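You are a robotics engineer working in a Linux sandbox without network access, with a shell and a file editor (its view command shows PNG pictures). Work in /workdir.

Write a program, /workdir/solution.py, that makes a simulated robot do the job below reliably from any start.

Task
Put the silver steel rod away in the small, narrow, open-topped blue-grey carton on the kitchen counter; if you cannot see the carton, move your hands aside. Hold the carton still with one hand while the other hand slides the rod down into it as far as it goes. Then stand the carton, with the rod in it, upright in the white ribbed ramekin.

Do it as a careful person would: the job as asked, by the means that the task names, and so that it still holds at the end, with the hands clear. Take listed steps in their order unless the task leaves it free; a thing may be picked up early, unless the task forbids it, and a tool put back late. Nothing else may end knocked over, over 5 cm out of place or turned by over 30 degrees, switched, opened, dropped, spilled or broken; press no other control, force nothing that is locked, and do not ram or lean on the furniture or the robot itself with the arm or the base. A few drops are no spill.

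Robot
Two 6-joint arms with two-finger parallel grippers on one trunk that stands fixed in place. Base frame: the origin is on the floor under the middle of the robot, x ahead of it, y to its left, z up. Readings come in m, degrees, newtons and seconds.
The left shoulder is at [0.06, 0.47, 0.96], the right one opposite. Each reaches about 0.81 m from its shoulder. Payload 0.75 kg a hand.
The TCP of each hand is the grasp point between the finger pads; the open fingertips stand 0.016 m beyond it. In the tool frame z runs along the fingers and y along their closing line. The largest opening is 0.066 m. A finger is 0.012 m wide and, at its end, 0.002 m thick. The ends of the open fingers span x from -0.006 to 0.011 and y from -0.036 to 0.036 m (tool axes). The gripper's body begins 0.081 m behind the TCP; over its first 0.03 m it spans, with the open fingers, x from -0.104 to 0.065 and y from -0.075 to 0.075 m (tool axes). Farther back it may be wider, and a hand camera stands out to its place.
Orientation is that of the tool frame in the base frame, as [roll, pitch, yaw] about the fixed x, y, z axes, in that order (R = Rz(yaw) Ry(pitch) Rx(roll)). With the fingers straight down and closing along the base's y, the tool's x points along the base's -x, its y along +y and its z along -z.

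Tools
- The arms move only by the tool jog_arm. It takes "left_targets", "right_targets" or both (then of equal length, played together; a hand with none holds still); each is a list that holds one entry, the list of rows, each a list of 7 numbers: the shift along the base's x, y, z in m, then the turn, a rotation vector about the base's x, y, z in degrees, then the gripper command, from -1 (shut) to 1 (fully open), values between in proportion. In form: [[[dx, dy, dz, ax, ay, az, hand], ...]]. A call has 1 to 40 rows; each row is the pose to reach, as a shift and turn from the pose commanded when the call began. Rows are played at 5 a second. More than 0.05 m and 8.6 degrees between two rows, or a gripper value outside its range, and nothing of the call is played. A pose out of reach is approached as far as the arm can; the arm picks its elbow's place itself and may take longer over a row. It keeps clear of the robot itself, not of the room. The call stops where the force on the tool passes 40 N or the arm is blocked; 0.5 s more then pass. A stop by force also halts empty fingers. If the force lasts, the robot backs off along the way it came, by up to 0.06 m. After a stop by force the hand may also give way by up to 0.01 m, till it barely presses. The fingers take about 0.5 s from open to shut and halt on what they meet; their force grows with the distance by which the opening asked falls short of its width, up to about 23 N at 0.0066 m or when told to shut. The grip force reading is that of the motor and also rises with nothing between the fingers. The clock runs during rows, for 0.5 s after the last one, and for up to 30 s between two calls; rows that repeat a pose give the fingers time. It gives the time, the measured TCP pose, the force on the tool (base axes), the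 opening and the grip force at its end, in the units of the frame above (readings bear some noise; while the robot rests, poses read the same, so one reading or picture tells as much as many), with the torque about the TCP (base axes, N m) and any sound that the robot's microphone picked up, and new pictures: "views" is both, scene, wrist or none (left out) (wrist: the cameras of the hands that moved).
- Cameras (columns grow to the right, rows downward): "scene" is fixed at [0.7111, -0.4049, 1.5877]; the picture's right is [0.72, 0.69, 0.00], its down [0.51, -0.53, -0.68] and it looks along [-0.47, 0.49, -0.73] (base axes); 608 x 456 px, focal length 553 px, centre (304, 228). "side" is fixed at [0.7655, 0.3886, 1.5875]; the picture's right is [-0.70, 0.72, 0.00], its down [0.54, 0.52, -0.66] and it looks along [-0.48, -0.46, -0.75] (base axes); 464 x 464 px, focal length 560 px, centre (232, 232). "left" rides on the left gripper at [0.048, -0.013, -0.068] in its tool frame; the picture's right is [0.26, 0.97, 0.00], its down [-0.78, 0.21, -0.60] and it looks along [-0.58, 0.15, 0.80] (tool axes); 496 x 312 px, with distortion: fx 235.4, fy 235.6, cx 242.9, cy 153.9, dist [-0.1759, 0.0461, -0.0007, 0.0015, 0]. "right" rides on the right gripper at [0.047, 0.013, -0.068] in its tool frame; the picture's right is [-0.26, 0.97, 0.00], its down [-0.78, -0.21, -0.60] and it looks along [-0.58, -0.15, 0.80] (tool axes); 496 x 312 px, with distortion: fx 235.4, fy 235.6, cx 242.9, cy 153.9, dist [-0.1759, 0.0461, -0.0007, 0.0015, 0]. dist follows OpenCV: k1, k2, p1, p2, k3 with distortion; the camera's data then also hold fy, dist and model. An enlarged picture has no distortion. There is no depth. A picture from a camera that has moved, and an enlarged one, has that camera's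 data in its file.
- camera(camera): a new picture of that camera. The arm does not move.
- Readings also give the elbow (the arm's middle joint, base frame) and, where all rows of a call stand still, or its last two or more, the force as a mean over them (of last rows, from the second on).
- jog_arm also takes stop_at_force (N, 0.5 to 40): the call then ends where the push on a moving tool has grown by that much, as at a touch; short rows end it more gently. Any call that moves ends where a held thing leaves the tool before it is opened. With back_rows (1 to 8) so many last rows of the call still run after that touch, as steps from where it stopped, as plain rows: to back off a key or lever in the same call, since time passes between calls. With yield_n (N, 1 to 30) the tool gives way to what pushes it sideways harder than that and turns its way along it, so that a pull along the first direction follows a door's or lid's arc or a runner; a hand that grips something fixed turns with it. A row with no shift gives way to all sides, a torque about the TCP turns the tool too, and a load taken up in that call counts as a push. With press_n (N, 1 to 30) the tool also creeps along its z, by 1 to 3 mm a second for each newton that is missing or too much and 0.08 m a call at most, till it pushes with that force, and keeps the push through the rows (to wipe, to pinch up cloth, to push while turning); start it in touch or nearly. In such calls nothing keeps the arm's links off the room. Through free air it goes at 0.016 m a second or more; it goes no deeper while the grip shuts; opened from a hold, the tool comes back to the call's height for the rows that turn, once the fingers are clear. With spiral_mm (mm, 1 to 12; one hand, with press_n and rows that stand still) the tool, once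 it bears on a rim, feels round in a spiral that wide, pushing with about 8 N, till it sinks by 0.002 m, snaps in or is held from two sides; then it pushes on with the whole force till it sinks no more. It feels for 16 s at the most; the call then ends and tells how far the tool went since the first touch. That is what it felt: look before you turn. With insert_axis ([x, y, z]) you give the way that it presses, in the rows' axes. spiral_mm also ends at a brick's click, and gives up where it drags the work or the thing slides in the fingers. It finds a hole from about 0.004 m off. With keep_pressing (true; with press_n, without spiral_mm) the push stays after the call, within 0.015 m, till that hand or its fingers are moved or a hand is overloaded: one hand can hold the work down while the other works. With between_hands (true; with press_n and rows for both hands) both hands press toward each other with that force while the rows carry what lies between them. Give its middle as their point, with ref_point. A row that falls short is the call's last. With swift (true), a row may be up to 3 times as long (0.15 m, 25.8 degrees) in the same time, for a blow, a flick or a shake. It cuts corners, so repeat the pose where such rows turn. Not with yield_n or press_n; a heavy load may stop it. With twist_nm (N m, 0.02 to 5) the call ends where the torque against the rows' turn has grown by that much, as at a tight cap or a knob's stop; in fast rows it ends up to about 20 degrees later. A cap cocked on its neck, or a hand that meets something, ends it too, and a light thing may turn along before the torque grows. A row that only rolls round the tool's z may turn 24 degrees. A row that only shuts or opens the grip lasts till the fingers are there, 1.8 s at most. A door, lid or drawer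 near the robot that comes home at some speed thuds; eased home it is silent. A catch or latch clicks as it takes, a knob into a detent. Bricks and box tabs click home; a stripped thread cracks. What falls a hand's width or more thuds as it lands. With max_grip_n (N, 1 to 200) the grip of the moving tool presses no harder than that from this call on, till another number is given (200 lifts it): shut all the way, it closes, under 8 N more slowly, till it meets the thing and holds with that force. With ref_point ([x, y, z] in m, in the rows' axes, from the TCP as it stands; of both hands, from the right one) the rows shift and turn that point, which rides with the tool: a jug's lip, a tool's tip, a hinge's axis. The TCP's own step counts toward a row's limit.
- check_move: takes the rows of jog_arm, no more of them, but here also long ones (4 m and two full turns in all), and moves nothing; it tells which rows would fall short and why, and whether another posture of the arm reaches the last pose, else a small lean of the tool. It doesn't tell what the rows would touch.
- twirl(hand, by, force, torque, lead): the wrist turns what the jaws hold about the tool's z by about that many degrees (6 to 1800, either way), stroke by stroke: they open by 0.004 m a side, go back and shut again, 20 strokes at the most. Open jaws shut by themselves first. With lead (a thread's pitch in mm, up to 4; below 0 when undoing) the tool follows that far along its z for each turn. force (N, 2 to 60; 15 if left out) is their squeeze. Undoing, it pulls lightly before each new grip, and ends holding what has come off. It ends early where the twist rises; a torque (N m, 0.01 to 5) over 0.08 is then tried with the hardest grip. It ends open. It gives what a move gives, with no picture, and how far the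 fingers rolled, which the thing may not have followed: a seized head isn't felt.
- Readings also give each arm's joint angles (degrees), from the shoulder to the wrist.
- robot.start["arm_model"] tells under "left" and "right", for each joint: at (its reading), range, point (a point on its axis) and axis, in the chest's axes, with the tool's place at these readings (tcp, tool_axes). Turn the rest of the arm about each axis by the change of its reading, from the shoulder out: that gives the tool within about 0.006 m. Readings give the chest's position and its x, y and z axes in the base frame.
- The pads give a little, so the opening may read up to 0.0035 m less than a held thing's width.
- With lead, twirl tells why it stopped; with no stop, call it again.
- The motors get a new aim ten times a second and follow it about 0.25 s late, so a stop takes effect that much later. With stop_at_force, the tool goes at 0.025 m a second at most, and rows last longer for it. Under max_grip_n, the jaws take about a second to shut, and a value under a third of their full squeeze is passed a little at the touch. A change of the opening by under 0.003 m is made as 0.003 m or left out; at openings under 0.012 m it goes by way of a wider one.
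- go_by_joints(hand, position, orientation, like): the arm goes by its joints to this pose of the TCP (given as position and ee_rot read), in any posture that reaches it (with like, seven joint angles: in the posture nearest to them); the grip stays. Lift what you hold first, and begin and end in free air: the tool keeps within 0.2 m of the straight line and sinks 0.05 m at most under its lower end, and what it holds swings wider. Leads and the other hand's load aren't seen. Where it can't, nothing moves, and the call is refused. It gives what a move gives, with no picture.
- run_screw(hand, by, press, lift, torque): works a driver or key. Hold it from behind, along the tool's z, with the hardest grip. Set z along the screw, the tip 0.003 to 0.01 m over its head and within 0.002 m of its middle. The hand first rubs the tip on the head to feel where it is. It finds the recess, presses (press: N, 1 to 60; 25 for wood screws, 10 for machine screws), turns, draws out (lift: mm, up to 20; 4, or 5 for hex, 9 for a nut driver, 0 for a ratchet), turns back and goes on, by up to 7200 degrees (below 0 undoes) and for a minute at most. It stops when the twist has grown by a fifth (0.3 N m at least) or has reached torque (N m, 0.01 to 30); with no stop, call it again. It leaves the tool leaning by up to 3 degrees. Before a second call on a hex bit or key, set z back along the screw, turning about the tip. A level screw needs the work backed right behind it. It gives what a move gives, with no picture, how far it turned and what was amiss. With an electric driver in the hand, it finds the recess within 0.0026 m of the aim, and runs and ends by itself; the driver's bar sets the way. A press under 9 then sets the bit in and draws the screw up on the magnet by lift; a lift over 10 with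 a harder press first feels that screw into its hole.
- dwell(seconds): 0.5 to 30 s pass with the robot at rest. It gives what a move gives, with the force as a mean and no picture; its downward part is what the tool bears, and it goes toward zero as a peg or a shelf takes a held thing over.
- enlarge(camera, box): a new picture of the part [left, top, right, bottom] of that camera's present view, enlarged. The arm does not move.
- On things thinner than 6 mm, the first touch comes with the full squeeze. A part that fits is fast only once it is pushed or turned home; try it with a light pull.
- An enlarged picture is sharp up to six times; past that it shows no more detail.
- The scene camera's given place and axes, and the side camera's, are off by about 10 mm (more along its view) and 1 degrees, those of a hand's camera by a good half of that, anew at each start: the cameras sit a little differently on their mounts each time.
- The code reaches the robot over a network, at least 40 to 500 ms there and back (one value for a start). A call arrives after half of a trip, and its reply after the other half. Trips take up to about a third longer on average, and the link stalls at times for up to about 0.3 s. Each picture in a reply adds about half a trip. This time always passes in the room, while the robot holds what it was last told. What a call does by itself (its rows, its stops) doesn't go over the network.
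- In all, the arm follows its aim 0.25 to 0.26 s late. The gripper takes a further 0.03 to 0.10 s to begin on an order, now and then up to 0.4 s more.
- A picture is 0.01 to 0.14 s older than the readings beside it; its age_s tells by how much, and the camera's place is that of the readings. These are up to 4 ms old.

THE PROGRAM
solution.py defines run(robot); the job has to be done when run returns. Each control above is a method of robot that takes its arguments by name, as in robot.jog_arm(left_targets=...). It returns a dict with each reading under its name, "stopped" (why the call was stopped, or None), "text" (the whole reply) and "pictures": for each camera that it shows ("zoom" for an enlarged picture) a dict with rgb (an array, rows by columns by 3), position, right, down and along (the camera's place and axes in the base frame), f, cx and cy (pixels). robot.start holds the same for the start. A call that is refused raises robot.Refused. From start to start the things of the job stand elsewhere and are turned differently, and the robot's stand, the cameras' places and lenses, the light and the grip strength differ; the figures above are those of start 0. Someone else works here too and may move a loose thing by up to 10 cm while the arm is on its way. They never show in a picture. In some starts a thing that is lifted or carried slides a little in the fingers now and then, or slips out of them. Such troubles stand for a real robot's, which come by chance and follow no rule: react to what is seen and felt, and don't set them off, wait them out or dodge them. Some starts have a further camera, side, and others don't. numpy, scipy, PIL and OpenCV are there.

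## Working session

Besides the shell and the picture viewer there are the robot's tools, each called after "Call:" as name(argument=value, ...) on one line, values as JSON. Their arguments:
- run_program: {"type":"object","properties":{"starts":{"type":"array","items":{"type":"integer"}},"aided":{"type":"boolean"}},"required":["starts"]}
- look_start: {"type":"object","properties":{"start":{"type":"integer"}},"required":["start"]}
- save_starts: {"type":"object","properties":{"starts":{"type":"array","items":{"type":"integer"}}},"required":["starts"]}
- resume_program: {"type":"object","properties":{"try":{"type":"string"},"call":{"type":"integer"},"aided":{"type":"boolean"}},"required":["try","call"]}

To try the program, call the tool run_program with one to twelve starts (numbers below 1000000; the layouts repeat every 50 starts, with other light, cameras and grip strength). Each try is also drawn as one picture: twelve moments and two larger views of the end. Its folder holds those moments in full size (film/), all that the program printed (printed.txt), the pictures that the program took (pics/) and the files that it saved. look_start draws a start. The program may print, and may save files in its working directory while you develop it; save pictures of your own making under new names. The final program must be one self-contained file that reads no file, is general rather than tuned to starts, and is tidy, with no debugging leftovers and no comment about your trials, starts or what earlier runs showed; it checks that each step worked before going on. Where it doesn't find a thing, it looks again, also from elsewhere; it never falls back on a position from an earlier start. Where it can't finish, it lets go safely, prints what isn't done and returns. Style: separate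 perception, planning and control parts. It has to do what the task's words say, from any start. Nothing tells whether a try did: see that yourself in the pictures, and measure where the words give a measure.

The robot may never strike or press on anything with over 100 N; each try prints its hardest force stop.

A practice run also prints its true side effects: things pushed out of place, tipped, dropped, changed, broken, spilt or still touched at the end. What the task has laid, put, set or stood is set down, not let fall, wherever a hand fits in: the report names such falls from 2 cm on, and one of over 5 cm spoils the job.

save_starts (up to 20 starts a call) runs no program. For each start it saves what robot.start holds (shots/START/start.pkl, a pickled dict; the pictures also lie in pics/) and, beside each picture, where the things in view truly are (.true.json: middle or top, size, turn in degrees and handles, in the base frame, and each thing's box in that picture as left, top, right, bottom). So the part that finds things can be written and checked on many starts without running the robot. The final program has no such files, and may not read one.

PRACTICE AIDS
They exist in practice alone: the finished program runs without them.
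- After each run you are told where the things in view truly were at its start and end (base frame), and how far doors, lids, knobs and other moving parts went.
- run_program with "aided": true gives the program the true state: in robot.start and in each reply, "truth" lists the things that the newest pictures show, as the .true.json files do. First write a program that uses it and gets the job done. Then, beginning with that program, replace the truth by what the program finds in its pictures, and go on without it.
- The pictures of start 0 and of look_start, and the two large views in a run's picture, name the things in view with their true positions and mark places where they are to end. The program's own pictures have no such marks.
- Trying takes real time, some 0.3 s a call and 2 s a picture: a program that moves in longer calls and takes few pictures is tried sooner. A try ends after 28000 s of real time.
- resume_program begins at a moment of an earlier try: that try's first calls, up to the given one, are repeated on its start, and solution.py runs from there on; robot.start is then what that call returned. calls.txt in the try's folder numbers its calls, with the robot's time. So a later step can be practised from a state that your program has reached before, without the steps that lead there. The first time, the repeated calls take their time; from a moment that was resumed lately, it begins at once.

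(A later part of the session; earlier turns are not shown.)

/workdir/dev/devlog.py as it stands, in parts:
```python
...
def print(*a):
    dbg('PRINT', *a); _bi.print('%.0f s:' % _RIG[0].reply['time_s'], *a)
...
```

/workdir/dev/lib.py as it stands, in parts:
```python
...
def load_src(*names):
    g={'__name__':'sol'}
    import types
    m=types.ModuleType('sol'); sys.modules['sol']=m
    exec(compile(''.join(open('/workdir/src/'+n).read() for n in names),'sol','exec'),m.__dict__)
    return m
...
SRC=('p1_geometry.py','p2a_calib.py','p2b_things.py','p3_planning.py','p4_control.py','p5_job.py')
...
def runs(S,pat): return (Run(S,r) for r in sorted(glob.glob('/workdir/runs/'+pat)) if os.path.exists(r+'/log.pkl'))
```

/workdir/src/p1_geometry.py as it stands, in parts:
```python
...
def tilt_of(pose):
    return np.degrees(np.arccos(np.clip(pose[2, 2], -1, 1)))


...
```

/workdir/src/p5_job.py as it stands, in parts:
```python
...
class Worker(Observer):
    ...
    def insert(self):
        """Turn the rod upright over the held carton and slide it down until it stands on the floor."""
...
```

```bash
cd /workdir && cat src/p4_control.py dev/devlog.py dev/lg.sh dev/lib.py dev/v.py dev/sub.py
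```

```text
# ======================================================================================
# Control: the arms and cameras
# ======================================================================================

class Mishap(Exception):
    """A step did not work out; the robot has to look again and replan."""


# Largest step from one row to the next, in metres at the TCP and radians at any joint, and the most steps in a call.
FAST, GENTLE, SLOW = (0.035, 0.12, 22), (0.016, 0.07, 8), (0.005, 0.03, 8)


class Arm:
    """Moves one arm to true, calibrated poses and makes up for the friction in its joints."""

    DEAD_BAND = np.radians([0.16, 1.15, 0.35, 0.17, 0.22, 0.10])
    REVERSAL = np.radians(0.08)

    def __init__(self, rig, hand):
        self.rig, self.hand = rig, hand
        self.grip = 1.0
        self.leaning = 0.0  # how far the command lies below the hand, to press it down

    @property
    def read_joints(self):
        return inverse(self.hand, read_pose(self.rig.reply, self.hand))

    @property
    def joints(self):
        return self.read_joints + self.rig.calibration.joint_errors(self.hand)

    @property
    def pose(self):
        return forward(self.hand, self.joints)

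    @property
    def width(self):
        return self.rig.reply[f"{self.hand}_gripper_width"]

    @property
    def body(self):
        return arm_body(self.hand, self.joints, self.width)

    def jog(self, rows, **options):
        rows = [[float(value) for value in [*row, self.grip]] for row in rows]
        return self.rig.call("jog_arm", **{f"{self.hand}_targets": [rows]}, **options)

    def follow(self, path, pace):
        """Pass through joint positions, in legs that each set out from where the arm has really got to."""
        corners = np.array([self.joints, *path])
        tools = np.array([forward(self.hand, joints)[:3, 3] for joints in corners])
        lengths = np.maximum(np.linalg.norm(np.diff(tools, axis=0), axis=1) / pace[0],
                             np.abs(np.diff(corners, axis=0)).max(1) / pace[1])
        marks = np.r_[0, np.cumsum(lengths + 1e-9)]
        ends = np.linspace(0, marks[-1], int(marks[-1] / pace[2]) + 2)
        for first, last in zip(ends, ends[1:]):
            share = np.linspace(0, 1, int(1.3 * (last - first)) + 3)[1:]
            share = (share + (1 - np.cos(np.pi * share)) / 2) / 2
            self.play(np.column_stack([np.interp(first + share * (last - first), marks, joint) for joint in corners.T]))

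    def play(self, steps):
        """Lead each joint by its dead band while it moves; at rest it would creep on, so end without."""
        aims, lead, last = [self.joints], np.zeros(6), self.joints
        for joints in [*steps, steps[-1], steps[-1]]:
            lead = np.clip(lead + (joints - last) / self.REVERSAL, -1, 1)
            aims.append(joints + self.DEAD_BAND * lead)
            last = joints
        errors = self.rig.calibration.joint_errors(self.hand)
        commands = [forward(self.hand, joints - errors) for joints in [*aims, last]]
        poses = []
        for before, command in zip(commands, commands[1:]):
            shift, rotation = difference(before, command)
            parts = int(max(np.linalg.norm(shift) / 0.048, np.linalg.norm(rotation) / 0.145)) + 1
            poses += [blend(before, command, (part + 1) / parts) for part in range(parts)]
        poses.insert(0, shifted(commands[0], -self.leaning * UP))
        self.leaning = 0.0
        for first in range(0, len(poses) - 1, 40):
            moves = [difference(poses[first], pose) for pose in poses[first + 1:first + 41]]
            stopped = self.jog([[*shift, *np.degrees(rotation)] for shift, rotation in moves])["stopped"]
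            if stopped:
                raise Mishap(f"the {self.hand} arm was stopped: {stopped}")

    def slide(self, pose, pace=GENTLE):
        """Move in a straight line."""
        path = np.array(list(straight(self.hand, [self.pose, pose])))
        if np.abs(np.diff(path, axis=0)).max() > 0.8:
            raise Mishap(f"the {self.hand} wrist would have to swing round")
        self.follow(path[1:], pace)

    def settle(self, pose, tolerance=0.0015, point=PAD, tries=4):
        """Correct the pose until a point of the tool frame is within the tolerance of its place."""
        for attempt in range(tries):
            miss = np.linalg.norm(place(self.pose, point) - place(pose, point))
            if miss < tolerance and np.linalg.norm(difference(self.pose, pose)[1]) < 12 * tolerance:
                return
            if miss > 0.006 and attempt > 1:
                raise Mishap(f"something is in the way of the {self.hand} hand")
            self.slide(pose, SLOW)

    def feel_down(self, pose, beyond=0.014):
        """Go down to a pose in steps until something bears the hand. Returns how far above it that was."""
        pressed = 0.0
        while (above := self.pose[2, 3] - pose[2, 3]) > -beyond:
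            step = 0.004 if pressed > 0.005 else np.clip(above - 0.006, 0.004, 0.016)
            aim = shifted(pose, (above - step) * UP)
            self.slide(aim, SLOW)
            short = self.pose[2, 3] - aim[2, 3]
            pressed = pressed + short if short > 0.0016 else 0.0
            if pressed > 0.006 and step - short < 0.0016:
                self.jog([[0, 0, pressed, 0, 0, 0]])
                return above - step + short
        return above

    def lean(self, depth):
        """Bear down lightly until the next move."""
        self.leaning += depth
        self.jog([[0, 0, -depth, 0, 0, 0]])

    def open(self, width=MAX_OPENING):
        self.grip = 2 * min(width, MAX_OPENING) / MAX_OPENING - 1
        self.jog(np.zeros((2, 6)))

    def close(self, force):
        self.grip = -1.0
        self.jog(np.zeros((3, 6)), max_grip_n=force)


class Rig:
    """The robot: its latest readings, its arms and its calibrated cameras."""

    def __init__(self, robot):
        self.robot, self.reply = robot, robot.start
        self.calibration = Calibration()
        self.arms = {hand: Arm(self, hand) for hand in HANDS}

    def call(self, tool, **arguments):
        try:
            reply = getattr(self.robot, tool)(**arguments)
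        except self.robot.Refused as refusal:
            raise Mishap(f"{tool} was refused: {refusal}") from refusal
        if "left_position" in reply:
            self.reply = reply
        return reply

    def calibrated(self, picture, camera):
        arms = {hand: (arm.read_joints, arm.width) for hand, arm in self.arms.items()}
        return self.calibration.apply(View(picture, camera, arms))

    def view(self, camera):
        return self.calibrated(self.call("camera", camera=camera)["pictures"][camera], camera)

    def zoom(self, body, margin=0.02):
        """Enlarged scene views of a body: one, or none where the camera does not cover it."""
        wide = self.calibrated(self.robot.start["pictures"]["scene"], "scene")
        pixels = wide.project(body[:, :3])
        if not wide.inside(pixels).any():
            return []
        size = np.array(wide.rgb.shape[1::-1])
        border = (margin + body[:, 3].max()) * wide.scale(body[:, :3].mean(0))
        half = size * np.clip(((np.ptp(pixels, axis=0) / 2 + border) / size).max(), 1 / 12, 1 / 2)
        middle = np.clip((pixels.min(0) + pixels.max(0)) / 2, half, size - half)
        box = [int(round(value)) for value in (*(middle - half), *(middle + half))]
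        return [self.calibrated(self.call("enlarge", camera="scene", box=box)["pictures"]["zoom"], "scene")]




# ---- development logging (not part of the final program) ----
import pickle as _pk, time as _tm, traceback as _tb, builtins as _bi, sys as _sys
_LOG = {'views': [], 'fits': [], 'worlds': []}
_RIG = []; _W = []
def dbg(*a):
    with open('dbg.txt', 'a') as f:
        _bi.print('%6.1f' % (_RIG[0].reply['time_s'] if _RIG else 0), *a, file=f)
def print(*a):
    dbg('PRINT', *a); _bi.print('%.0f s:' % _RIG[0].reply['time_s'], *a)
np.set_printoptions(suppress=True, precision=4, linewidth=200)
_init = Rig.__init__
def _i(self, robot): _init(self, robot); _RIG.append(self)
Rig.__init__ = _i
_call = Rig.call
_N = [0]; _TRUTH = {}
_NAMES = {'eyelet setter': 'rod', 'open eyelet setter carton': 'carton', 'ramekin': 'ramekin'}
def _c(self, tool, **a):
    r = _call(self, tool, **a); _N[0] += 1
    self.last = r
    if tool in ('camera', 'enlarge'):
        for t in r.get('truth') or []:
            if t['name'] in _NAMES and 'centre' in t: _TRUTH[_NAMES[t['name']]] = t
    if r.get('stopped'): dbg('STOPPED', r['text'][:400].replace('\n', ' | '))
    for l in r.get('text', '').split('\n'):
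        if 'sound' in l.lower() or 'heard' in l.lower(): dbg('SOUND', l)
    return r
Rig.call = _c
_cal = Rig.calibrated
def _cb(self, picture, camera):
    v = _cal(self, picture, camera)
    if picture is not self.robot.start['pictures']['scene']:
        v.call = _N[0]; v.index = len(_LOG['views']); v.truth = self.last.get('truth')
        _LOG['views'].append({k: x for k, x in v.__dict__.items() if not k.startswith('_')} | {'rgb': cv2.imencode('.png', v.rgb)[1]})
    return v
_apply = Calibration.apply
def _ap(self, v):
    _apply(self, v)
    if hasattr(v, 'index'): _LOG['views'][v.index].update(pose=v.pose, tint=v.tint, hidden_by=v.hidden_by)
    return v
Calibration.apply = _ap
def _rss():
    import resource; return 'rss %d' % (resource.getrusage(resource.RUSAGE_SELF).ru_maxrss // 1024)
Rig.calibrated = _cb
_follow = Arm.follow
def _f(self, path, pace):
    try: _follow(self, path, pace)
    finally:
        s, r = difference(forward(self.hand, path[-1]), self.pose)
        dbg('  #%d' % _N[0], self.hand, 'at', self.pose[:3, 3], 'miss', (s * 1000).round(1), np.degrees(r).round(1), 'F', self.rig.reply[self.hand + '_ft_force'], 'w', self.width, 'q', np.degrees(self.joints).round())
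Arm.follow = _f
_fit = fit
def best_fit(thing, views, guesses, spread, axes=np.eye(3), *a):
    r, g = max(((_fit(thing, views, g, spread, axes, *a), g) for g in guesses), key=lambda x: x[0].merit)
    return _logfit(r, thing, views, g, spread, axes)
def fit(thing, views, pose, spread, axes=np.eye(3), *a, **k):
    return _logfit(_fit(thing, views, pose, spread, axes, *a, **k), thing, views, pose, spread, axes)
def _logfit(r, thing, views, pose, spread, axes):
    m0, m1 = place(pose, thing.middle), place(r.pose, thing.middle)
    who = [f.name for f in _tb.extract_stack() if f.name in ('shift_of', 'slip_in', 'examine', 'search', 'rod_in_carton', 'take')][-1:]
    t = _TRUTH.get(thing.name)
    dbg('    fit', *who, thing.name, [v.index for v in views], 'q %.2f seen %.2f m %.2f' % (r.quality, r.seen, r.merit), 'mid', m1, 'z', r.pose[:3, 2].round(3), 'yaw %.0f' % heading_of(r.pose[:3, 0]),
        'd', (1000 * (m1 - m0) @ axes).round(1), np.degrees(difference(pose, r.pose)[1] @ axes).round(1), *(['TRUE', (1000 * (m1 - t['centre'])).round(), t.get('yaw'), t.get('tilt')] if t else []))
    _LOG['fits'].append(dict(who=who, thing=thing.name, views=[v.index for v in views], hidden=[v.hidden_by for v in views], guess=pose, pose=r.pose, spread=spread, axes=axes, quality=r.quality, seen=r.seen, call=_N[0], truth=t))
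    return r
def _trace(cls, name):
    f = getattr(cls, name)
    def g(self, *a, **k):
        d = lambda x: ('%s %s p%.0f w%.0f c%.1f' % (x.hand, x.thing.name, np.degrees(np.arcsin(np.clip(-x.offset[2, 2], -1, 1))), x.width * 1000, x.cost) if isinstance(x, Grasp) else getattr(x, 'hand', None) or getattr(x, 'name', ''))
        a2 = [x.grasp if isinstance(x, Carry) else x for x in a]
        dbg('>', name, '#%d' % _N[0], getattr(self, 'hand', ''), *map(d, a2))
        r = f(self, *a, **k)
        if name in ('feel_down', 'close'): dbg('<', name, r, self.width)
        return r
    setattr(cls, name, g)
for _n in ('take', 'let_go', 'carry', 'insert', 'line_up', 'pack', 'deliver', 'move', 'put_back', 'put_down', 'withdraw', 'tour', 'glance', 'find'): _trace(Worker, _n)
for _n in ('feel_down', 'close'): _trace(Arm, _n)
_plan_next = plan_next
def plan_next(world):
    _LOG['worlds'].append((world.front, world.clutter, {t.name: p for t, p in world.poses.items()}))
    dbg(_rss(), 'front', world.front, 'clutter', np.unique(world.clutter[:, :2], axis=0).round(2).tolist())
    return _plan_next(world)
_run = run
def run(robot):
    t = _tm.process_time()
    try: _run(robot)
    finally:
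        _LOG['errors'] = _RIG[0].calibration.errors if _RIG else None
        _LOG['truth'] = robot.start.get('truth')
        _pk.dump(_LOG, open('log.pkl', 'wb')); dbg('cpu', _tm.process_time() - t, 'calls', _N[0], 'pictures', len(_LOG['views']), _rss())
#!/bin/bash
# usage: lg.sh run from_time to_time [grep -v pattern]
awk -v a=$2 -v b=$3 '$1>=a && $1<=b' /workdir/runs/$1/dbg.txt | grep -v "fit search" | grep -Ev "${4:-ZZZZ}" | sed -E 's/  +/ /g; s/\[ /[/g; s/ \]/]/g; s/ F \[[^]]*\]//; s/ q \[[^]]*\]//' | cut -c1-${W:-185}
import pickle,numpy as np,glob,cv2,sys,os,time
np.set_printoptions(suppress=True,precision=3,linewidth=200)
def load_src(*names):
    g={'__name__':'sol'}
    import types
    m=types.ModuleType('sol'); sys.modules['sol']=m
    exec(compile(''.join(open('/workdir/src/'+n).read() for n in names),'sol','exec'),m.__dict__)
    return m
sys.path.insert(0,'/workdir')
from sheet import sheet
def load_run(S,r):
    L=pickle.load(open(r+'/log.pkl','rb')); V=[]
    for d in L['views']:
        v=S.View.__new__(S.View); v.__dict__.update(d); v._features={}; V.append(v)
    if 'tint' not in L['views'][0]:
        P=S.MAP_POINTS[100:500:10,350:950:10]
        for v in V:
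            e={h:L['errors'][{'left':6,'right':18}[h]:][:6] for h in S.HANDS}
            B=[]
            for h in S.HANDS:
                q=S.inverse(h,v.tools[h])+(e[h] if len(V) and any(v is w for w in V[:13]) else 0)
                b=S.arm_body(h,q,v.widths[h]); B.append(b[:S.FINGER_BALLS] if h==v.name else b)
            v.hidden_by=np.vstack(B)
        for n in ('scene','left','right'):
            c=[S.sample(S.blueness(v.rgb),v.project(P))[v.sees(P)] for v in V[:13] if v.name==n]
            for v in V:
                if v.name==n and c: v.tint=float(np.median(np.concatenate(c)))
    L['V']=V
    T={}
    for t in (L['truth'] or [])+sum([v.truth or [] for v in V[:13]],[]): T.setdefault(t['name'],t)
    L['T']=T
    return L
SURVEYS=sorted(glob.glob('/workdir/runs/007_*')+glob.glob('/workdir/runs/010_*')+glob.glob('/workdir/runs/006_*'),key=lambda r:int(r.split('start')[-1]))
def show(ims,cols,labels=None,h=None,name='a'):
    ims=[cv2.cvtColor(i,cv2.COLOR_GRAY2RGB) if i.ndim==2 else i for i in ims]
    if h: ims=[cv2.resize(i,None,fx=h/i.shape[0],fy=h/i.shape[0],interpolation=cv2.INTER_AREA) for i in ims]
    cv2.imwrite(f'/workdir/view/{name}.png',sheet(ims,cols,labels=labels)[:,:,::-1])
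def u8(a,lo,hi): return np.clip((a-lo)/(hi-lo)*255,0,255).astype(np.uint8)

def draw(S,v,thing,pose,im=None,col=(0,255,0),k=1):
    if im is None: im=cv2.resize((255*(v.rgb/255)**0.7).astype(np.uint8),None,fx=k,fy=k)
    o=thing.outline(np.linalg.solve(pose,v.pose)[:3,3],pose[2,:3]); o=o[o[:,6]>=0.8]
    P=S.place(pose,o[:,:3]); px=(v.project(P)+.5)*k-.5
    for p,s in zip(px,v.sees(P)):
        if abs(p).max()<1e4: cv2.circle(im,tuple(np.rint(p).astype(int)),1,col if s else (255,0,0),-1)
    return im
def true_poses(S,T):
    c=T['open eyelet setter carton']; r=T['eyelet setter']; m=T['ramekin']
    return {S.CARTON:S.standing([*c['centre'][:2],0.89],c['yaw']),
      S.ROD:S.frame([r['centre'][0]+.06,r['centre'][1],0.8955],S.turn(1,-np.pi/2)), S.RAMEKIN:S.standing([*m['centre'][:2],0.89],0)}

SRC=('p1_geometry.py','p2a_calib.py','p2b_things.py','p3_planning.py','p4_control.py','p5_job.py')
class Run:
    def __init__(s,S,r):
        s.S=S; s.name=os.path.basename(r); s.L=pickle.load(open((r if '/' in r else '/workdir/runs/'+r)+'/log.pkl','rb')); s.fits=s.L['fits']
        s.things={t.name:t for t in (S.CARTON,S.ROD,S.RAMEKIN)}
    def view(s,i,hidden=None):
        S=s.S; v=S.View.__new__(S.View); v.__dict__.update(s.L['views'][i]); v.rgb=cv2.imdecode(v.rgb,1); v._features={}
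        if hidden is not None: v.hidden_by=hidden
        return v
    def views(s,f): return [s.view(i,h) for i,h in zip(f['views'],f['hidden'])]
def runs(S,pat): return (Run(S,r) for r in sorted(glob.glob('/workdir/runs/'+pat)) if os.path.exists(r+'/log.pkl'))
import sys; sys.path.insert(0,'dev')
from lib import *
S=load_src(*SRC)
ims=[];labs=[]
for spec in sys.argv[2:]:
    run,idx=spec.split(':'); R=Run(S,run)
    for i in map(int,idx.split(',')):
        v=R.view(i); im=(255*(v.rgb/255)**0.7).astype(np.uint8)
        F=[f for f in R.fits if i in f['views']]
        if F:
            f=F[-1]; v.hidden_by=f['hidden'][f['views'].index(i)]; im=draw(S,v,R.things.get(f['thing'],S.ROD),f['pose'])
        ims.append(im); labs.append(f'{run[4:]} {i}')
show(ims,int(sys.argv[1]),labs,h=312)
def sub(path, old, new):
    path = '/workdir/src/' + path if '/' not in path else path
    s = open(path).read()
    assert s.count(old) == 1, (path, old, s.count(old))
    open(path, 'w').write(s.replace(old, new))
```

```bash
cd /workdir && cat runs/019_start51/printed.txt; ls runs/019_start51; grep -E "PRINT|^ *[0-9.]+ >" runs/019_start51/dbg.txt | head -150
```

```text
307 s: Trouble: the right arm was stopped: stopped in row 6 (right hand): the held thing left the tool; the commanded pose is now the measured one.
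352 s: Trouble: the fingers did not get the carton as planned.
502 s: Trouble: the rod is not to be seen.
544 s: Trouble: the fingers did not get the carton as planned.
583 s: Trouble: the fingers did not get the carton as planned.
733 s: Trouble: the rod is not to be seen.
770 s: Trouble: the fingers did not get the carton as planned.
920 s: Trouble: the rod is not to be seen.
962 s: Trouble: the fingers did not get the carton as planned.
1008 s: Trouble: the fingers did not get the carton as planned.
1159 s: Trouble: the rod is not to be seen.
1159 s: Not done: the carton does not stand upright in the ramekin
calls.txt
dbg.txt
film
film.png
log.pkl
pics
printed.txt
solution.py
   0.0 > withdraw #0 
   0.0 > let_go #0  left
   4.1 > let_go #1  right
   9.5 > tour #2 
 106.0 > find #33  ramekin carton rod
 106.0 > move #46  left carton p20 w32 c0.5 
 106.0 > take #46  left carton p20 w32 c0.5
 147.0 > close #58 left 
 149.4 > carry #61  left 
 158.4 > feel_down #68 left 
 170.2 > let_go #74  left
 183.6 > withdraw #79 
 183.6 > let_go #79  left
 183.6 > let_go #79  right
 183.6 > find #79  ramekin carton rod
 183.6 > pack #85  right carton p25 w22 c0.0 left rod p-0 w11 c0.0
 183.6 > take #85  right carton p25 w22 c0.0
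 205.6 > close #96 right 
 210.0 > take #100  left rod p-0 w11 c0.0
 227.8 > close #111 left 
 229.5 > insert #114 
 251.5 > line_up #127  
 261.7 > feel_down #132 left 
 285.3 > let_go #145  left
 301.8 > carry #152  right  ramekin
 306.8 PRINT Trouble: the right arm was stopped: stopped in row 6 (right hand): the held thing left the tool; the commanded pose is now the measured one.
 306.8 > withdraw #155 
 306.8 > let_go #155  left
 306.8 > let_go #155  right
 321.1 > find #160  ramekin carton rod
 321.1 > deliver #166  right carton p35 w22 c0.0
 321.1 > take #166  right carton p35 w22 c0.0
 349.0 > close #180 right 
 351.9 PRINT Trouble: the fingers did not get the carton as planned.
 351.9 > withdraw #181 
 351.9 > let_go #181  left
 351.9 > let_go #181  right
 366.1 > find #186  ramekin carton rod
 366.1 > glance #197  
 399.7 > tour #209 
 502.2 PRINT Trouble: the rod is not to be seen.
 502.2 > withdraw #244 
 502.2 > let_go #244  left
 502.2 > let_go #244  right
 502.2 > find #244  ramekin carton rod
 502.2 > deliver #250  right carton p35 w22 c0.0
 502.2 > take #250  right carton p35 w22 c0.0
 541.3 > close #264 right 
 544.2 PRINT Trouble: the fingers did not get the carton as planned.
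 544.2 > withdraw #265 
 544.2 > let_go #265  left
 544.2 > let_go #265  right
 558.3 > find #270  ramekin carton rod
 558.3 > deliver #276  right carton p35 w22 c0.0
 558.3 > take #276  right carton p35 w22 c0.0
 579.8 > close #286 right 
 582.7 PRINT Trouble: the fingers did not get the carton as planned.
 582.7 > withdraw #287 
 582.7 > let_go #287  left
 582.7 > let_go #287  right
 597.0 > find #292  ramekin carton rod
 597.0 > glance #303  
 630.1 > tour #316 
 733.3 PRINT Trouble: the rod is not to be seen.
 733.3 > withdraw #352 
 733.3 > let_go #352  left
 733.3 > let_go #352  right
 733.3 > find #352  ramekin carton rod
 733.3 > deliver #358  right carton p35 w22 c0.0
 733.3 > take #358  right carton p35 w22 c0.0
 767.2 > close #369 right 
 770.1 PRINT Trouble: the fingers did not get the carton as planned.
 770.1 > withdraw #370 
 770.1 > let_go #370  left
 770.1 > let_go #370  right
 784.3 > find #375  ramekin carton rod
 784.3 > glance #386  
 817.7 > tour #399 
 919.7 PRINT Trouble: the rod is not to be seen.
 919.7 > withdraw #435 
 919.7 > let_go #435  left
 919.7 > let_go #435  right
 919.7 > find #435  ramekin carton rod
 919.7 > deliver #441  right carton p35 w22 c0.0
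 919.7 > take #441  right carton p35 w22 c0.0
 959.5 > close #455 right 
 962.3 PRINT Trouble: the fingers did not get the carton as planned.
 962.3 > withdraw #456 
 962.3 > let_go #456  left
 962.3 > let_go #456  right
 976.1 > find #461  ramekin carton rod
 976.1 > deliver #467  right carton p35 w22 c0.0
 976.1 > take #467  right carton p35 w22 c0.0
1004.7 > close #481 right 
1007.5 PRINT Trouble: the fingers did not get the carton as planned.
1007.5 > withdraw #482 
1007.5 > let_go #482  left
1007.5 > let_go #482  right
1021.9 > find #487  ramekin carton rod
1021.9 > glance #498  
1055.9 > tour #511 
1159.0 PRINT Trouble: the rod is not to be seen.
1159.0 > withdraw #547 
1159.0 > let_go #547  left
1159.0 > let_go #547  right
1159.0 PRINT Not done: the carton does not stand upright in the ramekin
```

```bash
cd /workdir && cat src/p2a_calib.py
```

```text
# ======================================================================================
# Perception: pictures and self-calibration
# ======================================================================================

class View:
    """A picture and its camera, whose frame has x to the right, y down and z along the view."""

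    def __init__(self, picture, name, arms):
        self.name = name
        self.arms = arms  # each arm's joint readings and opening at that moment
        self.rgb = picture["rgb"]
        self.focal = np.array([picture["f"], picture.get("fy", picture["f"])])
        self.centre = np.array([picture["cx"], picture["cy"]]) - 0.5
        self.distortion = np.array(picture.get("dist", np.zeros(5)), float)
        axes = np.column_stack([picture["right"], picture["down"], picture["along"]])
        self.told = frame(picture["position"], Rotation.from_matrix(axes).as_matrix())
        self.pose = self.told
        self.hidden_by = joined()  # body of whatever may stand in the way
        self.tint = 0.0  # blueness of the counter as this camera renders it
        self._features = {}

    def hide(self, body):
        self.hidden_by = body
        self.__dict__.pop("_range", None)

    def behind(self, body):
        """The same view with something more standing in the way."""
        view = copy(self)
        view.hide(joined(self.hidden_by, body + [0, 0, 0, 0.0015]))
        return view

    def local(self, points):
        return (points - self.pose[:3, 3]) @ self.pose[:3, :3]

    def project(self, points):
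        local = self.local(points)
        depth = np.maximum(local[..., 2], 1e-3)
        x, y = local[..., 0] / depth, local[..., 1] / depth
        if self.distortion.any():
            k1, k2, p1, p2, _ = self.distortion
            r2 = np.minimum(x * x + y * y, 4)
            radial = 1 + k1 * r2 + k2 * r2 * r2
            x, y = (x * radial + 2 * p1 * x * y + p2 * (r2 + 2 * x * x),
                    y * radial + 2 * p2 * x * y + p1 * (r2 + 2 * y * y))
        return np.stack([x, y], -1) * self.focal + self.centre

    def rays(self, pixels):
        """Unit directions, in the camera's frame, through the pixels."""
        matrix = np.array([[self.focal[0], 0, self.centre[0]], [0, self.focal[1], self.centre[1]], [0, 0, 1]])
        flat = cv2.undistortPoints(np.asarray(pixels, float).reshape(-1, 1, 2), matrix, self.distortion)[:, 0]
        return unit(np.column_stack([flat, np.ones(len(flat))]))

    def inside(self, pixels, margin=1):
        size = np.array(self.rgb.shape[1::-1])
        return ((pixels >= margin) & (pixels <= size - 1 - margin)).all(-1)

    @cached_property
    def _range(self):
        """For every fourth pixel, how far the view is free."""
        rows, cols = self.rgb.shape[:2]
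        pixels = np.stack(np.meshgrid(np.arange(0, cols + 3, 4), np.arange(0, rows + 3, 4)), -1)
        centres = self.local(self.hidden_by[:, :3])
        along = self.rays(pixels) @ centres.T
        hit = ((centres ** 2).sum(1) - along ** 2 < self.hidden_by[:, 3] ** 2) & (along > 0)
        return np.where(hit, along, 9).min(1, initial=9).reshape(pixels.shape[:2])

    def sees(self, points):
        pixels, local = self.project(points), self.local(points)
        inside = self.inside(pixels, 2) & (local[..., 2] > 0.01)
        cells = np.rint(np.where(inside[..., None], pixels, 0) / 4).astype(int)
        return inside & (np.linalg.norm(local, axis=-1) < self._range[cells[..., 1], cells[..., 0]])

    def scale(self, point):
        """Pixels per metre at a point."""
        return self.focal[0] / np.linalg.norm(self.local(point))

    def features(self, softness):
        """The picture's features, blurred by about so many pixels."""
        level = max(0, round(2 * np.log2(softness / 0.7)))
        if 0 not in self._features:
            self._features[0] = features_of(self.rgb, self.tint)
        if level not in self._features:
            self._features[level] = blur(self._features[0], 0.7 * 2 ** (level / 2))
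        return self._features[level]


def on_plane(camera, rays, height=COUNTER_Z):
    """Where rays of a camera meet a level plane."""
    directions = rays @ camera[:3, :3].T
    return camera[:3, 3] + directions * ((height - camera[2, 3]) / directions[:, 2])[:, None]


def sample(image, pixels):
    """Interpolated values of an image at an array of pixel positions."""
    flat = pixels.reshape(-1, pixels.shape[-2], 2).astype(np.float32)
    values = [cv2.remap(image, part, None, cv2.INTER_LINEAR, borderMode=cv2.BORDER_REPLICATE)
              for part in np.array_split(flat, len(flat) // 30000 + 1)]
    return np.concatenate(values).reshape(pixels.shape[:-1] + image.shape[2:])


def blur(image, sigma):
    return cv2.GaussianBlur(image, (0, 0), sigma)


def brightness(rgb):
    return np.log(cv2.cvtColor(rgb, cv2.COLOR_RGB2GRAY).astype(np.float32) + 10)


def blueness(rgb):
    smooth = blur(rgb.astype(np.float32), 0.8) + 10
    return np.log(smooth[..., 2] / smooth[..., 0])


def features_of(rgb, tint):
    """Per pixel: the direction of lines, as cosine and sine of twice its angle, blueness and busyness."""
    grey = 16 * np.sqrt(blur(rgb.astype(np.float32), 0.8).mean(2) + 4)
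    across, down = cv2.Scharr(grey, -1, 1, 0) / 32, cv2.Scharr(grey, -1, 0, 1) / 32
    energy = across ** 2 + down ** 2
    norm = energy + 0.5 * blur(energy, 3) + 1.5
    blue = np.clip((blueness(rgb) - tint) / 0.3, -0.3, 1)
    return np.dstack([(down ** 2 - across ** 2) / norm, -2 * across * down / norm, blue, energy / norm])


MAP_STEP = 0.001
MAP_POINTS = np.stack(np.meshgrid(np.arange(0.2, 0.95, MAP_STEP), np.arange(-0.65, 0.6, MAP_STEP),
                                  [COUNTER_Z], indexing="ij"), -1)[:, :, 0].astype(np.float32)


def grain_map(view):
    """The counter's grain as seen from straight above, and where the view shows any."""
    pixels = cv2.resize(np.float32(view.project(MAP_POINTS[2::5, 2::5])), None, fx=5, fy=5)
    top = sample(brightness(view.rgb), pixels)
    seen = view.inside(pixels) & (top > np.log(50))
    grain = blur(top, 1.2) - blur(top, 4)
    return seen * grain / (np.sqrt(blur(grain * grain, 6)) + 0.01), seen


def match_grain(view, reference, search, half=14):
    """Pairs of counter points: where the view puts a patch of grain and where the reference has it."""
    grain, seen = grain_map(view)
    usable = cv2.erode(seen.astype(np.uint8), np.ones((2 * half + 1,) * 2, np.uint8)) & reference[1]
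    wide = half + search
    cells = np.argwhere(usable[wide:-wide:20, wide:-wide:20]) * 20 + wide
    distance = np.linalg.norm(MAP_POINTS[tuple(cells.T)] - view.pose[:3, 3], axis=1)
    pairs = []
    for i, j in cells[np.argsort(distance)[:250]]:
        fit = cv2.matchTemplate(reference[0][i - wide:i + wide + 1, j - wide:j + wide + 1],
                                grain[i - half:i + half + 1, j - half:j + half + 1], cv2.TM_CCOEFF_NORMED)
        _, best, _, (col, row) = cv2.minMaxLoc(fit)
        if best > 0.4 and 0 < row < 2 * search and 0 < col < 2 * search:
            fine = [0.5 * (a - b) / (a - 2 * best + b - 1e-9)
                    for a, b in (fit[[row - 1, row + 1], col], fit[row, [col - 1, col + 1]])]
            shift = MAP_STEP * np.array([row + fine[0] - search, col + fine[1] - search, 0])
            pairs.append([MAP_POINTS[i, j], MAP_POINTS[i, j] + shift])
    return np.array(pairs).reshape(-1, 2, 3)


def register(view, reference):
    """Rays of the view and the points of the reference that they show, or None."""
    for search, tolerance in ((55, 2.5), (8, 1.2), (4, 1.0)):
        pairs = match_grain(view, reference, search)
        if len(pairs) < 8:
            return None
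        _, agree = cv2.findHomography(*(pairs[:, k, :2] / MAP_STEP for k in (0, 1)), cv2.RANSAC,
                                      tolerance, maxIters=5000)
        pairs = pairs[agree[:, 0] > 0]
        if len(pairs) < 8:
            return None
        rays, points = unit(view.local(pairs[:, 0])), pairs[:, 1]

        def misfit(step):
            miss = on_plane(view.pose @ twist(step), rays) - points
            return np.r_[miss[:, :2].ravel() / MAP_STEP, 20 * step[:3], 5 * step[3:]]

        view.pose = view.pose @ twist(least_squares(misfit, np.zeros(6), loss="soft_l1").x)
    if len(pairs) < 30:
        return None
    some = np.linspace(0, len(rays) - 1, min(len(rays), 50)).astype(int)
    return rays[some], points[some]


class Calibration:
    """The errors of the scene camera's pose and of each arm's joint zeros and camera mount."""

    SCENE_SPREAD = [0.010] * 3 + [0.012] * 3
    ARM_SPREAD = [0.015, 0.01, 0.01, 0.05, 0.05, 0.05] + [0.006] * 6
    SPREAD = np.array(SCENE_SPREAD + 2 * ARM_SPREAD)
    FIRST = {"left": 6, "right": 18}
    RAY_NOISE = 0.004

    def __init__(self):
        self.errors = np.zeros(len(self.SPREAD))
        self.matches = []
        self.tints = {}

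    def joint_errors(self, hand):
        return self.errors[self.FIRST[hand]:][:6]

    def camera_pose(self, view):
        if view.name not in HANDS:
            return view.told @ twist(self.errors[:6])
        joints = view.arms[view.name][0]
        mount = np.linalg.solve(forward(view.name, joints), view.told)
        mount = mount @ twist(self.errors[self.FIRST[view.name] + 6:][:6])
        return forward(view.name, joints + self.joint_errors(view.name)) @ mount

    def apply(self, view):
        """Give a view its true pose, its tint and the arms that stand in its way."""
        view.pose, view.tint = self.camera_pose(view), self.tints.get(view.name, 0.0)
        bodies = {hand: arm_body(hand, joints + self.joint_errors(hand), opening)
                  for hand, (joints, opening) in view.arms.items()}
        view.hide(joined(*(body[:FINGER_BALLS] if hand == view.name else body for hand, body in bodies.items())))
        return view

    def learn(self, scene, views):
        """Match hand views to a scene view and fit all errors to every match so far."""
        reference = grain_map(scene)
        for view in views:
            match = register(view, reference)
            if match is not None:
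                self.matches.append((view, match[0], unit(scene.local(match[1]))))

        def misfit(errors):
            self.errors = errors
            scene_pose, misses = self.camera_pose(scene), [errors / self.SPREAD]
            for view, rays, scene_rays in self.matches:
                seen = place(np.linalg.inv(self.camera_pose(view)), on_plane(scene_pose, scene_rays))
                misses.append((unit(seen) - rays).ravel() / self.RAY_NOISE)
            return np.concatenate(misses)

        self.errors = least_squares(misfit, self.errors, x_scale=self.SPREAD).x
        counter, blues = MAP_POINTS[200:500:10, 350:950:10], {}
        for view in map(self.apply, [scene, *views]):
            blues.setdefault(view.name, []).extend(sample(blueness(view.rgb), view.project(counter))[view.sees(counter)])
        self.tints = {name: float(np.median(values)) for name, values in blues.items() if values}
        for view in [scene, *views]:
            self.apply(view)

    def matched(self, hand):
        return sum(view.name == hand for view, _, _ in self.matches)
```

```bash
cd /workdir && W=210 dev/lg.sh 019_start51 300 545 "at \[" | head -90
```

```text
 301.8 fit rod_in_carton rod [67, 68] q 0.44 seen 1.63 m 0.37 mid [0.4777 0.0049 0.9538] z [0.115 0.209 -0.971] yaw -100 d [-2.8 -0.4 0.] [-0.8 -0.2 0.]
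 301.8 > carry #152 right ramekin
 301.8 fit shift_of ramekin [69, 70] q 0.34 seen 1.00 m 0.26 mid [0.6287 -0.1436 0.913] z [0. 0. 1.] yaw 0 d [-0.2 0.1 0.] [0. 0. 0.]
 306.8 STOPPED time_s: 306.8 | left_position: [0.2682, 0.4565, 1.1553] | left_ee_rot: [178.1, -1.1, 172.0] | left_ft_force: [-3.4, -1.3, -5.9] | left_ft_torque: [0.04, -0.33, 0.02] | left_gripper_width: 0.038 |
 306.8 SOUND heard: thud
 306.8 PRINT Trouble: the right arm was stopped: stopped in row 6 (right hand): the held thing left the tool; the commanded pose is now the measured one.
 306.8 > withdraw #155 
 306.8 > let_go #155 left
 306.8 > let_go #155 right
 321.1 > find #160 ramekin carton rod
 321.1 fit examine ramekin [72] q 0.33 seen 1.00 m 0.25 mid [0.6293 -0.144 0.913] z [0. 0. 1.] yaw 0 d [0.5 -0.4 0.] [0. 0. 0.]
 321.1 fit examine carton [74] q 0.45 seen 0.96 m 0.34 mid [0.4845 0.0182 0.925] z [0. 0. 1.] yaw 81 d [3.2 5.2 0.] [0. 0. 1.1]
 321.1 fit rod_in_carton rod [76] q 0.30 seen 0.92 m 0.23 mid [0.4832 0.0078 0.954] z [0.046 0.229 -0.972] yaw -100 d [-5.2 -1.9 1.6] [2.9 -0.7 0.]
 321.1 rss 259 front 0.36 clutter [[0.51, -0.48], [0.51, -0.45], [0.54, -0.48], [0.54, -0.45], [0.54, -0.42], [0.57, -0.48], [0.57, -0.45], [0.6, -0.48], [0.63, -0.48], [0.66, -0.36], [0.78, -0.45], [0.78, -0.4
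 321.1 > deliver #166 right carton p35 w22 c0.0
 321.1 > take #166 right carton p35 w22 c0.0
 331.6 fit shift_of carton [77, 78] q 0.34 seen 1.48 m 0.28 mid [0.4841 0.0155 0.925] z [0. 0. 1.] yaw 81 d [-0.4 -2.6 0.] [0. 0. -0.3]
 336.7 fit shift_of carton [79, 80] q 0.30 seen 1.68 m 0.26 mid [0.484 0.0153 0.925] z [0. 0. 1.] yaw 81 d [-0.1 -0.3 0.] [0. 0. 0.3]
 349.0 > close #180 right 
 351.9 < close None 0.0
 351.9 PRINT Trouble: the fingers did not get the carton as planned.
 351.9 > withdraw #181 
 351.9 > let_go #181 left
 351.9 > let_go #181 right
 366.1 > find #186 ramekin carton rod
 366.1 fit examine ramekin [82] q 0.33 seen 1.00 m 0.25 mid [0.6288 -0.1437 0.913] z [0. 0. 1.] yaw 0 d [-0.5 0.3 0.] [0. 0. 0.]
 366.1 fit examine carton [84] q 0.45 seen 1.00 m 0.35 mid [0.4856 0.0249 0.925] z [0. 0. 1.] yaw 82 d [1.6 9.6 0.] [0. 0. 0.5]
 366.1 fit rod_in_carton rod [86] q 0.16 seen 0.98 m 0.12 mid [0.4835 0.0165 0.9529] z [0.029 0.246 -0.969] yaw -98 d [-3.3 2.4 0.5] [-3. -1.5 0.]
 366.1 fit examine rod [87] q 0.36 seen 0.48 m 0.22 mid [0.4805 -0.0185 0.8955] z [0.168 0.986 0.] yaw 80 d [-2.3 -23.4 0.] [-0. 0. 1.8]
 366.1 fit examine rod [88] q 0.18 seen 1.00 m 0.14 mid [0.7686 -0.3227 0.8955] z [-0.102 0.995 -0.] yaw -84 d [0.4 0. 0.] [0. -0. 7.7]
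 366.1 fit examine rod [89] q 0.27 seen 1.00 m 0.21 mid [0.4644 -0.1013 0.8955] z [-0.208 -0.978 0.] yaw -102 d [-2.8 -0.7 0.] [-0. -0. -6.1]
 366.1 fit examine rod [90] q 0.17 seen 1.00 m 0.13 mid [0.7742 -0.3713 0.8955] z [-0.196 0.981 -0.] yaw -79 d [5.1 -3. 0.] [-0. 0. 1.1]
 366.1 fit examine rod [91] q 0.16 seen 1.00 m 0.12 mid [0.7819 -0.4348 0.8955] z [0.27 -0.963 -0.] yaw 106 d [-8.8 6.9 0.] [-0. -0. 0.5]
 366.1 > glance #197 
 399.7 fit rod_in_carton rod [93, 92, 94] q 0.15 seen 2.99 m 0.14 mid [0.4897 0.0279 0.9511] z [-0.053 0.105 -0.993] yaw -98 d [2.7 -2. -2.4] [0.4 1.4 0.]
 399.7 fit examine rod [93, 92, 95] q 0.18 seen 1.60 m 0.15 mid [0.4944 0.0069 0.8955] z [0.087 0.996 0.] yaw 85 d [11.7 2. 0.] [-0. 0. 6.5]
 399.7 fit examine rod [92, 96] q 0.19 seen 1.60 m 0.16 mid [0.7657 -0.3061 0.8955] z [0.06 -0.998 0.] yaw -87 d [-2.4 16.6 0.] [-0. -0. 5.5]
 399.7 fit examine rod [92, 97] q 0.15 seen 2.00 m 0.13 mid [0.7579 -0.4373 0.8955] z [0.14 -0.99 0.] yaw -82 d [-1.5 -2.8 0.] [-0. 0. -3.3]
 399.7 fit examine rod [93] q 0.23 seen 0.90 m 0.17 mid [0.5915 0.4394 0.8955] z [0.228 0.974 0.] yaw 77 d [0.4 2.7 0.] [0. -0. 0.7]
 399.7 fit examine rod [93] q 0.28 seen 0.80 m 0.20 mid [0.5676 0.3779 0.8955] z [0.364 0.931 0.] yaw 69 d [-0.1 -0.8 0.] [-0. -0. 0.]
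 399.7 > tour #209 
 502.2 fit rod_in_carton rod [93, 92, 102, 111] q 0.15 seen 4.00 m 0.14 mid [0.4879 0.0264 0.952] z [-0.053 -0.205 -0.977] yaw -99 d [-3.4 -0.5 -0.4] [-2.2 -0.6 -0.]
 502.2 fit examine rod [93, 92, 108, 112] q 0.22 seen 2.15 m 0.19 mid [0.4745 -0.0211 0.8955] z [0.038 0.999 0.] yaw 88 d [-8.3 -26. 0.] [-0. -0. 9.3]
 502.2 fit examine rod [108, 102, 104, 113] q 0.20 seen 1.33 m 0.17 mid [0.6662 -0.1611 0.8955] z [0.935 0.354 0.] yaw 21 d [5.5 3.1 0.] [-0. 0. -4.6]
 502.2 fit examine rod [104, 92, 100, 114] q 0.11 seen 3.29 m 0.10 mid [0.8223 -0.2396 0.8955] z [0.998 -0.055 0.] yaw -3 d [-1.2 -0.8 0.] [-0. -0. 1.6]
 502.2 fit examine rod [106, 109] q 0.14 seen 2.00 m 0.12 mid [0.475 0.4723 0.8955] z [-0.049 0.999 0.] yaw 93 d [0.1 0. 0.] [-0. -0. -0.1]
 502.2 fit examine rod [102, 98, 101] q 0.20 seen 3.00 m 0.18 mid [0.6669 0.3069 0.8955] z [0.191 -0.982 -0.] yaw 101 d [-1. -1.9 0.] [0. 0. 0.]
 502.2 PRINT Trouble: the rod is not to be seen.
 502.2 > withdraw #244 
 502.2 > let_go #244 left
 502.2 > let_go #244 right
 502.2 > find #244 ramekin carton rod
 502.2 fit examine ramekin [116] q 0.33 seen 1.00 m 0.25 mid [0.6288 -0.1436 0.913] z [0. 0. 1.] yaw 0 d [-0. 0.1 0.] [0. 0. 0.]
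 502.2 fit examine carton [118] q 0.48 seen 0.96 m 0.37 mid [0.484 0.015 0.925] z [0. 0. 1.] yaw 81 d [-1.6 -9.9 0.] [0. 0. -0.4]
 502.2 fit rod_in_carton rod [120] q 0.35 seen 0.99 m 0.27 mid [0.4829 0.0036 0.956] z [0.036 0.108 -0.993] yaw -99 d [-5.1 -2.2 2.4] [2.4 -0.4 -0.]
 502.2 rss 378 front 0.36 clutter [[0.51, -0.48], [0.51, -0.45], [0.54, -0.48], [0.54, -0.45], [0.54, -0.42], [0.57, -0.48], [0.57, -0.45], [0.6, -0.48], [0.63, -0.48], [0.66, -0.36], [0.78, -0.45], [0.78, -0.4
 502.2 > deliver #250 right carton p35 w22 c0.0
 502.2 > take #250 right carton p35 w22 c0.0
 524.2 fit shift_of carton [121, 122] q 0.34 seen 1.50 m 0.28 mid [0.4838 0.0142 0.925] z [0. 0. 1.] yaw 81 d [-0.2 -0.8 0.] [0. 0. 0.1]
 529.3 fit shift_of carton [123, 124] q 0.31 seen 1.64 m 0.26 mid [0.4841 0.0149 0.925] z [0. 0. 1.] yaw 81 d [0.2 0.8 0.] [0. 0. 0.]
 541.3 > close #264 right 
 544.2 < close None 0.0
 544.2 PRINT Trouble: the fingers did not get the carton as planned.
 544.2 > withdraw #265 
 544.2 > let_go #265 left
 544.2 > let_go #265 right
```

View /workdir/runs/019_start51/film.png

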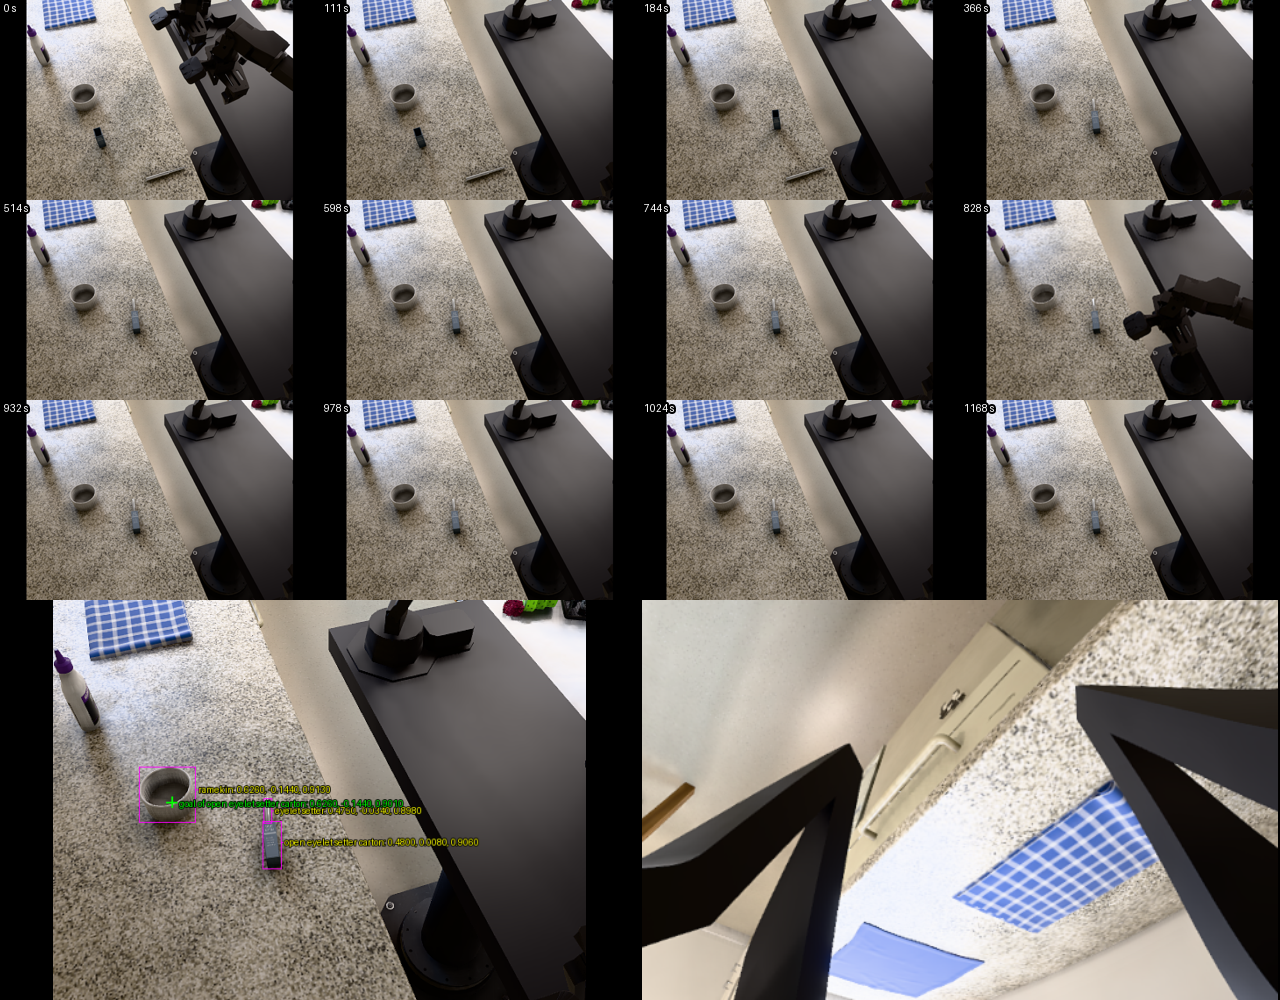

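```bash
cd /workdir && cat > dev/t50.py <<'EOF'
import sys; sys.path.insert(0,'dev')
from lib import *
S=load_src(*SRC)
from collections import defaultdict
D=defaultdict(list)
for R in runs(S,'01[6-9]_*'):
    for f in R.fits:
        m=f['quality']*f['seen']/(f['seen']+.3)
        names=[R.L['views'][i]['name'] for i in f['views']]
        kind='scene' if all(n=='scene' for n in names) else 'mixed'
        D[(f['thing'],f['who'][0] if f['who'] else '',kind)].append((m,R.name,f['call'],round(S.tilt_of(f['pose']))))
for k in sorted(D):
    a=np.array([x[0] for x in D[k]])
    print(k,len(a),np.percentile(a,[0,2,5,10,25,50,75,100]).round(2))
for k in [('carton','examine','scene'),('carton','examine','mixed'),('carton','shift_of','mixed')]:
    print(k)
    for x in sorted(D[k])[:45]: print('   %.2f'%x[0],*x[1:],end=';')
    print()
EOF
python dev/t50.py; python dev/v.py 3 019_start51:74,77,78,80,92,93
```

```text
('carton', 'examine', 'scene') 214 [0.03 0.05 0.07 0.1  0.16 0.42 0.46 0.54]
('carton', 'search', 'scene') 108 [0.   0.1  0.11 0.12 0.16 0.21 0.31 0.41]
('carton', 'shift_of', 'mixed') 184 [0.25 0.27 0.29 0.38 0.44 0.48 0.51 0.59]
('carton', 'slip_in', 'mixed') 165 [0.3  0.31 0.32 0.33 0.37 0.41 0.44 0.51]
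('carton', 'take', 'mixed') 86 [0.24 0.27 0.28 0.3  0.35 0.39 0.44 0.51]
('ramekin', 'examine', 'scene') 202 [0.03 0.05 0.06 0.08 0.11 0.33 0.35 0.43]
('ramekin', 'search', 'scene') 96 [0.06 0.07 0.08 0.09 0.1  0.14 0.42 0.5 ]
('ramekin', 'shift_of', 'mixed') 102 [0.   0.08 0.14 0.25 0.29 0.33 0.36 0.43]
('rod', 'examine', 'mixed') 102 [0.03 0.05 0.06 0.08 0.1  0.13 0.16 0.33]
('rod', 'examine', 'scene') 332 [0.04 0.06 0.08 0.09 0.12 0.14 0.32 0.46]
('rod', 'rod_in_carton', 'mixed') 44 [0.13 0.13 0.13 0.14 0.21 0.36 0.39 0.52]
('rod', 'rod_in_carton', 'scene') 55 [0.09 0.1  0.11 0.13 0.23 0.32 0.4  0.5 ]
('rod', 'search', 'mixed') 80 [0.04 0.06 0.08 0.1  0.11 0.14 0.16 0.2 ]
('rod', 'search', 'scene') 268 [0.   0.   0.11 0.14 0.15 0.17 0.22 0.46]
('rod', 'shift_of', 'mixed') 220 [0.08 0.11 0.26 0.3  0.34 0.39 0.45 0.51]
('rod', 'slip_in', 'mixed') 240 [0.14 0.21 0.23 0.25 0.31 0.35 0.39 0.52]
('rod', 'take', 'mixed') 46 [0.13 0.2  0.24 0.26 0.3  0.33 0.36 0.4 ]
('carton', 'examine', 'scene')
   0.03 016_start20 40 90;   0.04 016_start15 39 90;   0.04 019_start51 41 0;   0.04 019_start55 41 0;   0.05 016_start19 40 90;   0.05 019_start54 41 0;   0.05 019_start52 41 90;   0.05 016_start19 38 0;   0.06 019_start35 330 0;   0.06 018_start35 40 90;   0.07 017_start31 195 90;   0.08 018_start39 39 0;   0.08 018_start37 39 90;   0.09 017_start30 40 0;   0.09 019_start35 41 90;   0.09 019_start53 41 90;   0.09 016_start25 39 0;   0.10 019_start35 333 90;   0.10 017_start31 39 0;   0.10 019_start35 332 0;   0.10 018_start35 228 90;   0.10 019_start52 40 0;   0.10 019_start54 40 0;   0.10 019_start35 40 0;   0.10 018_start35 39 0;   0.10 018_start36 40 0;   0.10 018_start35 159 0;   0.11 018_start24 40 90;   0.11 019_start50 40 0;   0.11 018_start37 40 90;   0.11 017_start32 40 90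;   0.11 017_start31 40 90;   0.11 017_start28 39 0;   0.12 019_start55 40 0;   0.12 017_start22 39 0;   0.12 016_start22 39 0;   0.13 018_start38 40 90;   0.13 018_start35 227 90;   0.13 016_start15 40 90;   0.13 018_start24 39 90;   0.13 019_start56 41 90;   0.14 018_start39 40 90;   0.14 018_start36 39 90;   0.14 017_start31 192 0;   0.14 018_start34 40 90;
('carton', 'examine', 'mixed')

('carton', 'shift_of', 'mixed')
   0.25 019_start51 475 0;   0.25 019_start51 449 0;   0.26 019_start51 174 0;   0.26 019_start51 258 0;   0.27 019_start51 362 0;   0.27 019_start51 366 0;   0.28 019_start51 284 0;   0.28 019_start51 170 0;   0.28 019_start51 254 0;   0.29 019_start51 280 0;   0.29 019_start51 445 0;   0.29 019_start51 471 0;   0.34 019_start56 54 0;   0.35 016_start15 48 0;   0.36 017_start32 88 0;   0.37 019_start56 50 0;   0.37 019_start53 141 0;   0.38 019_start53 179 0;   0.38 017_start31 169 0;   0.38 018_start35 205 0;   0.39 017_start31 173 0;   0.39 017_start30 183 0;   0.39 019_start53 99 0;   0.39 017_start32 129 0;   0.40 017_start30 131 0;   0.40 019_start56 94 0;   0.40 017_start32 92 0;   0.40 017_start31 204 90;   0.40 017_start31 92 0;   0.40 017_start27 83 0;   0.40 018_start39 83 0;   0.41 018_start39 172 0;   0.41 017_start31 48 0;   0.41 016_start23 91 0;   0.41 016_start21 88 0;   0.41 017_start31 200 90;   0.41 019_start35 211 0;   0.42 018_start39 52 0;   0.42 018_start39 123 0;   0.42 019_start56 90 0;   0.42 019_start35 167 0;   0.43 018_start38 48 0;   0.43 016_start21 48 0;   0.43 018_start34 89 0;   0.43 018_start35 84 0;
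```

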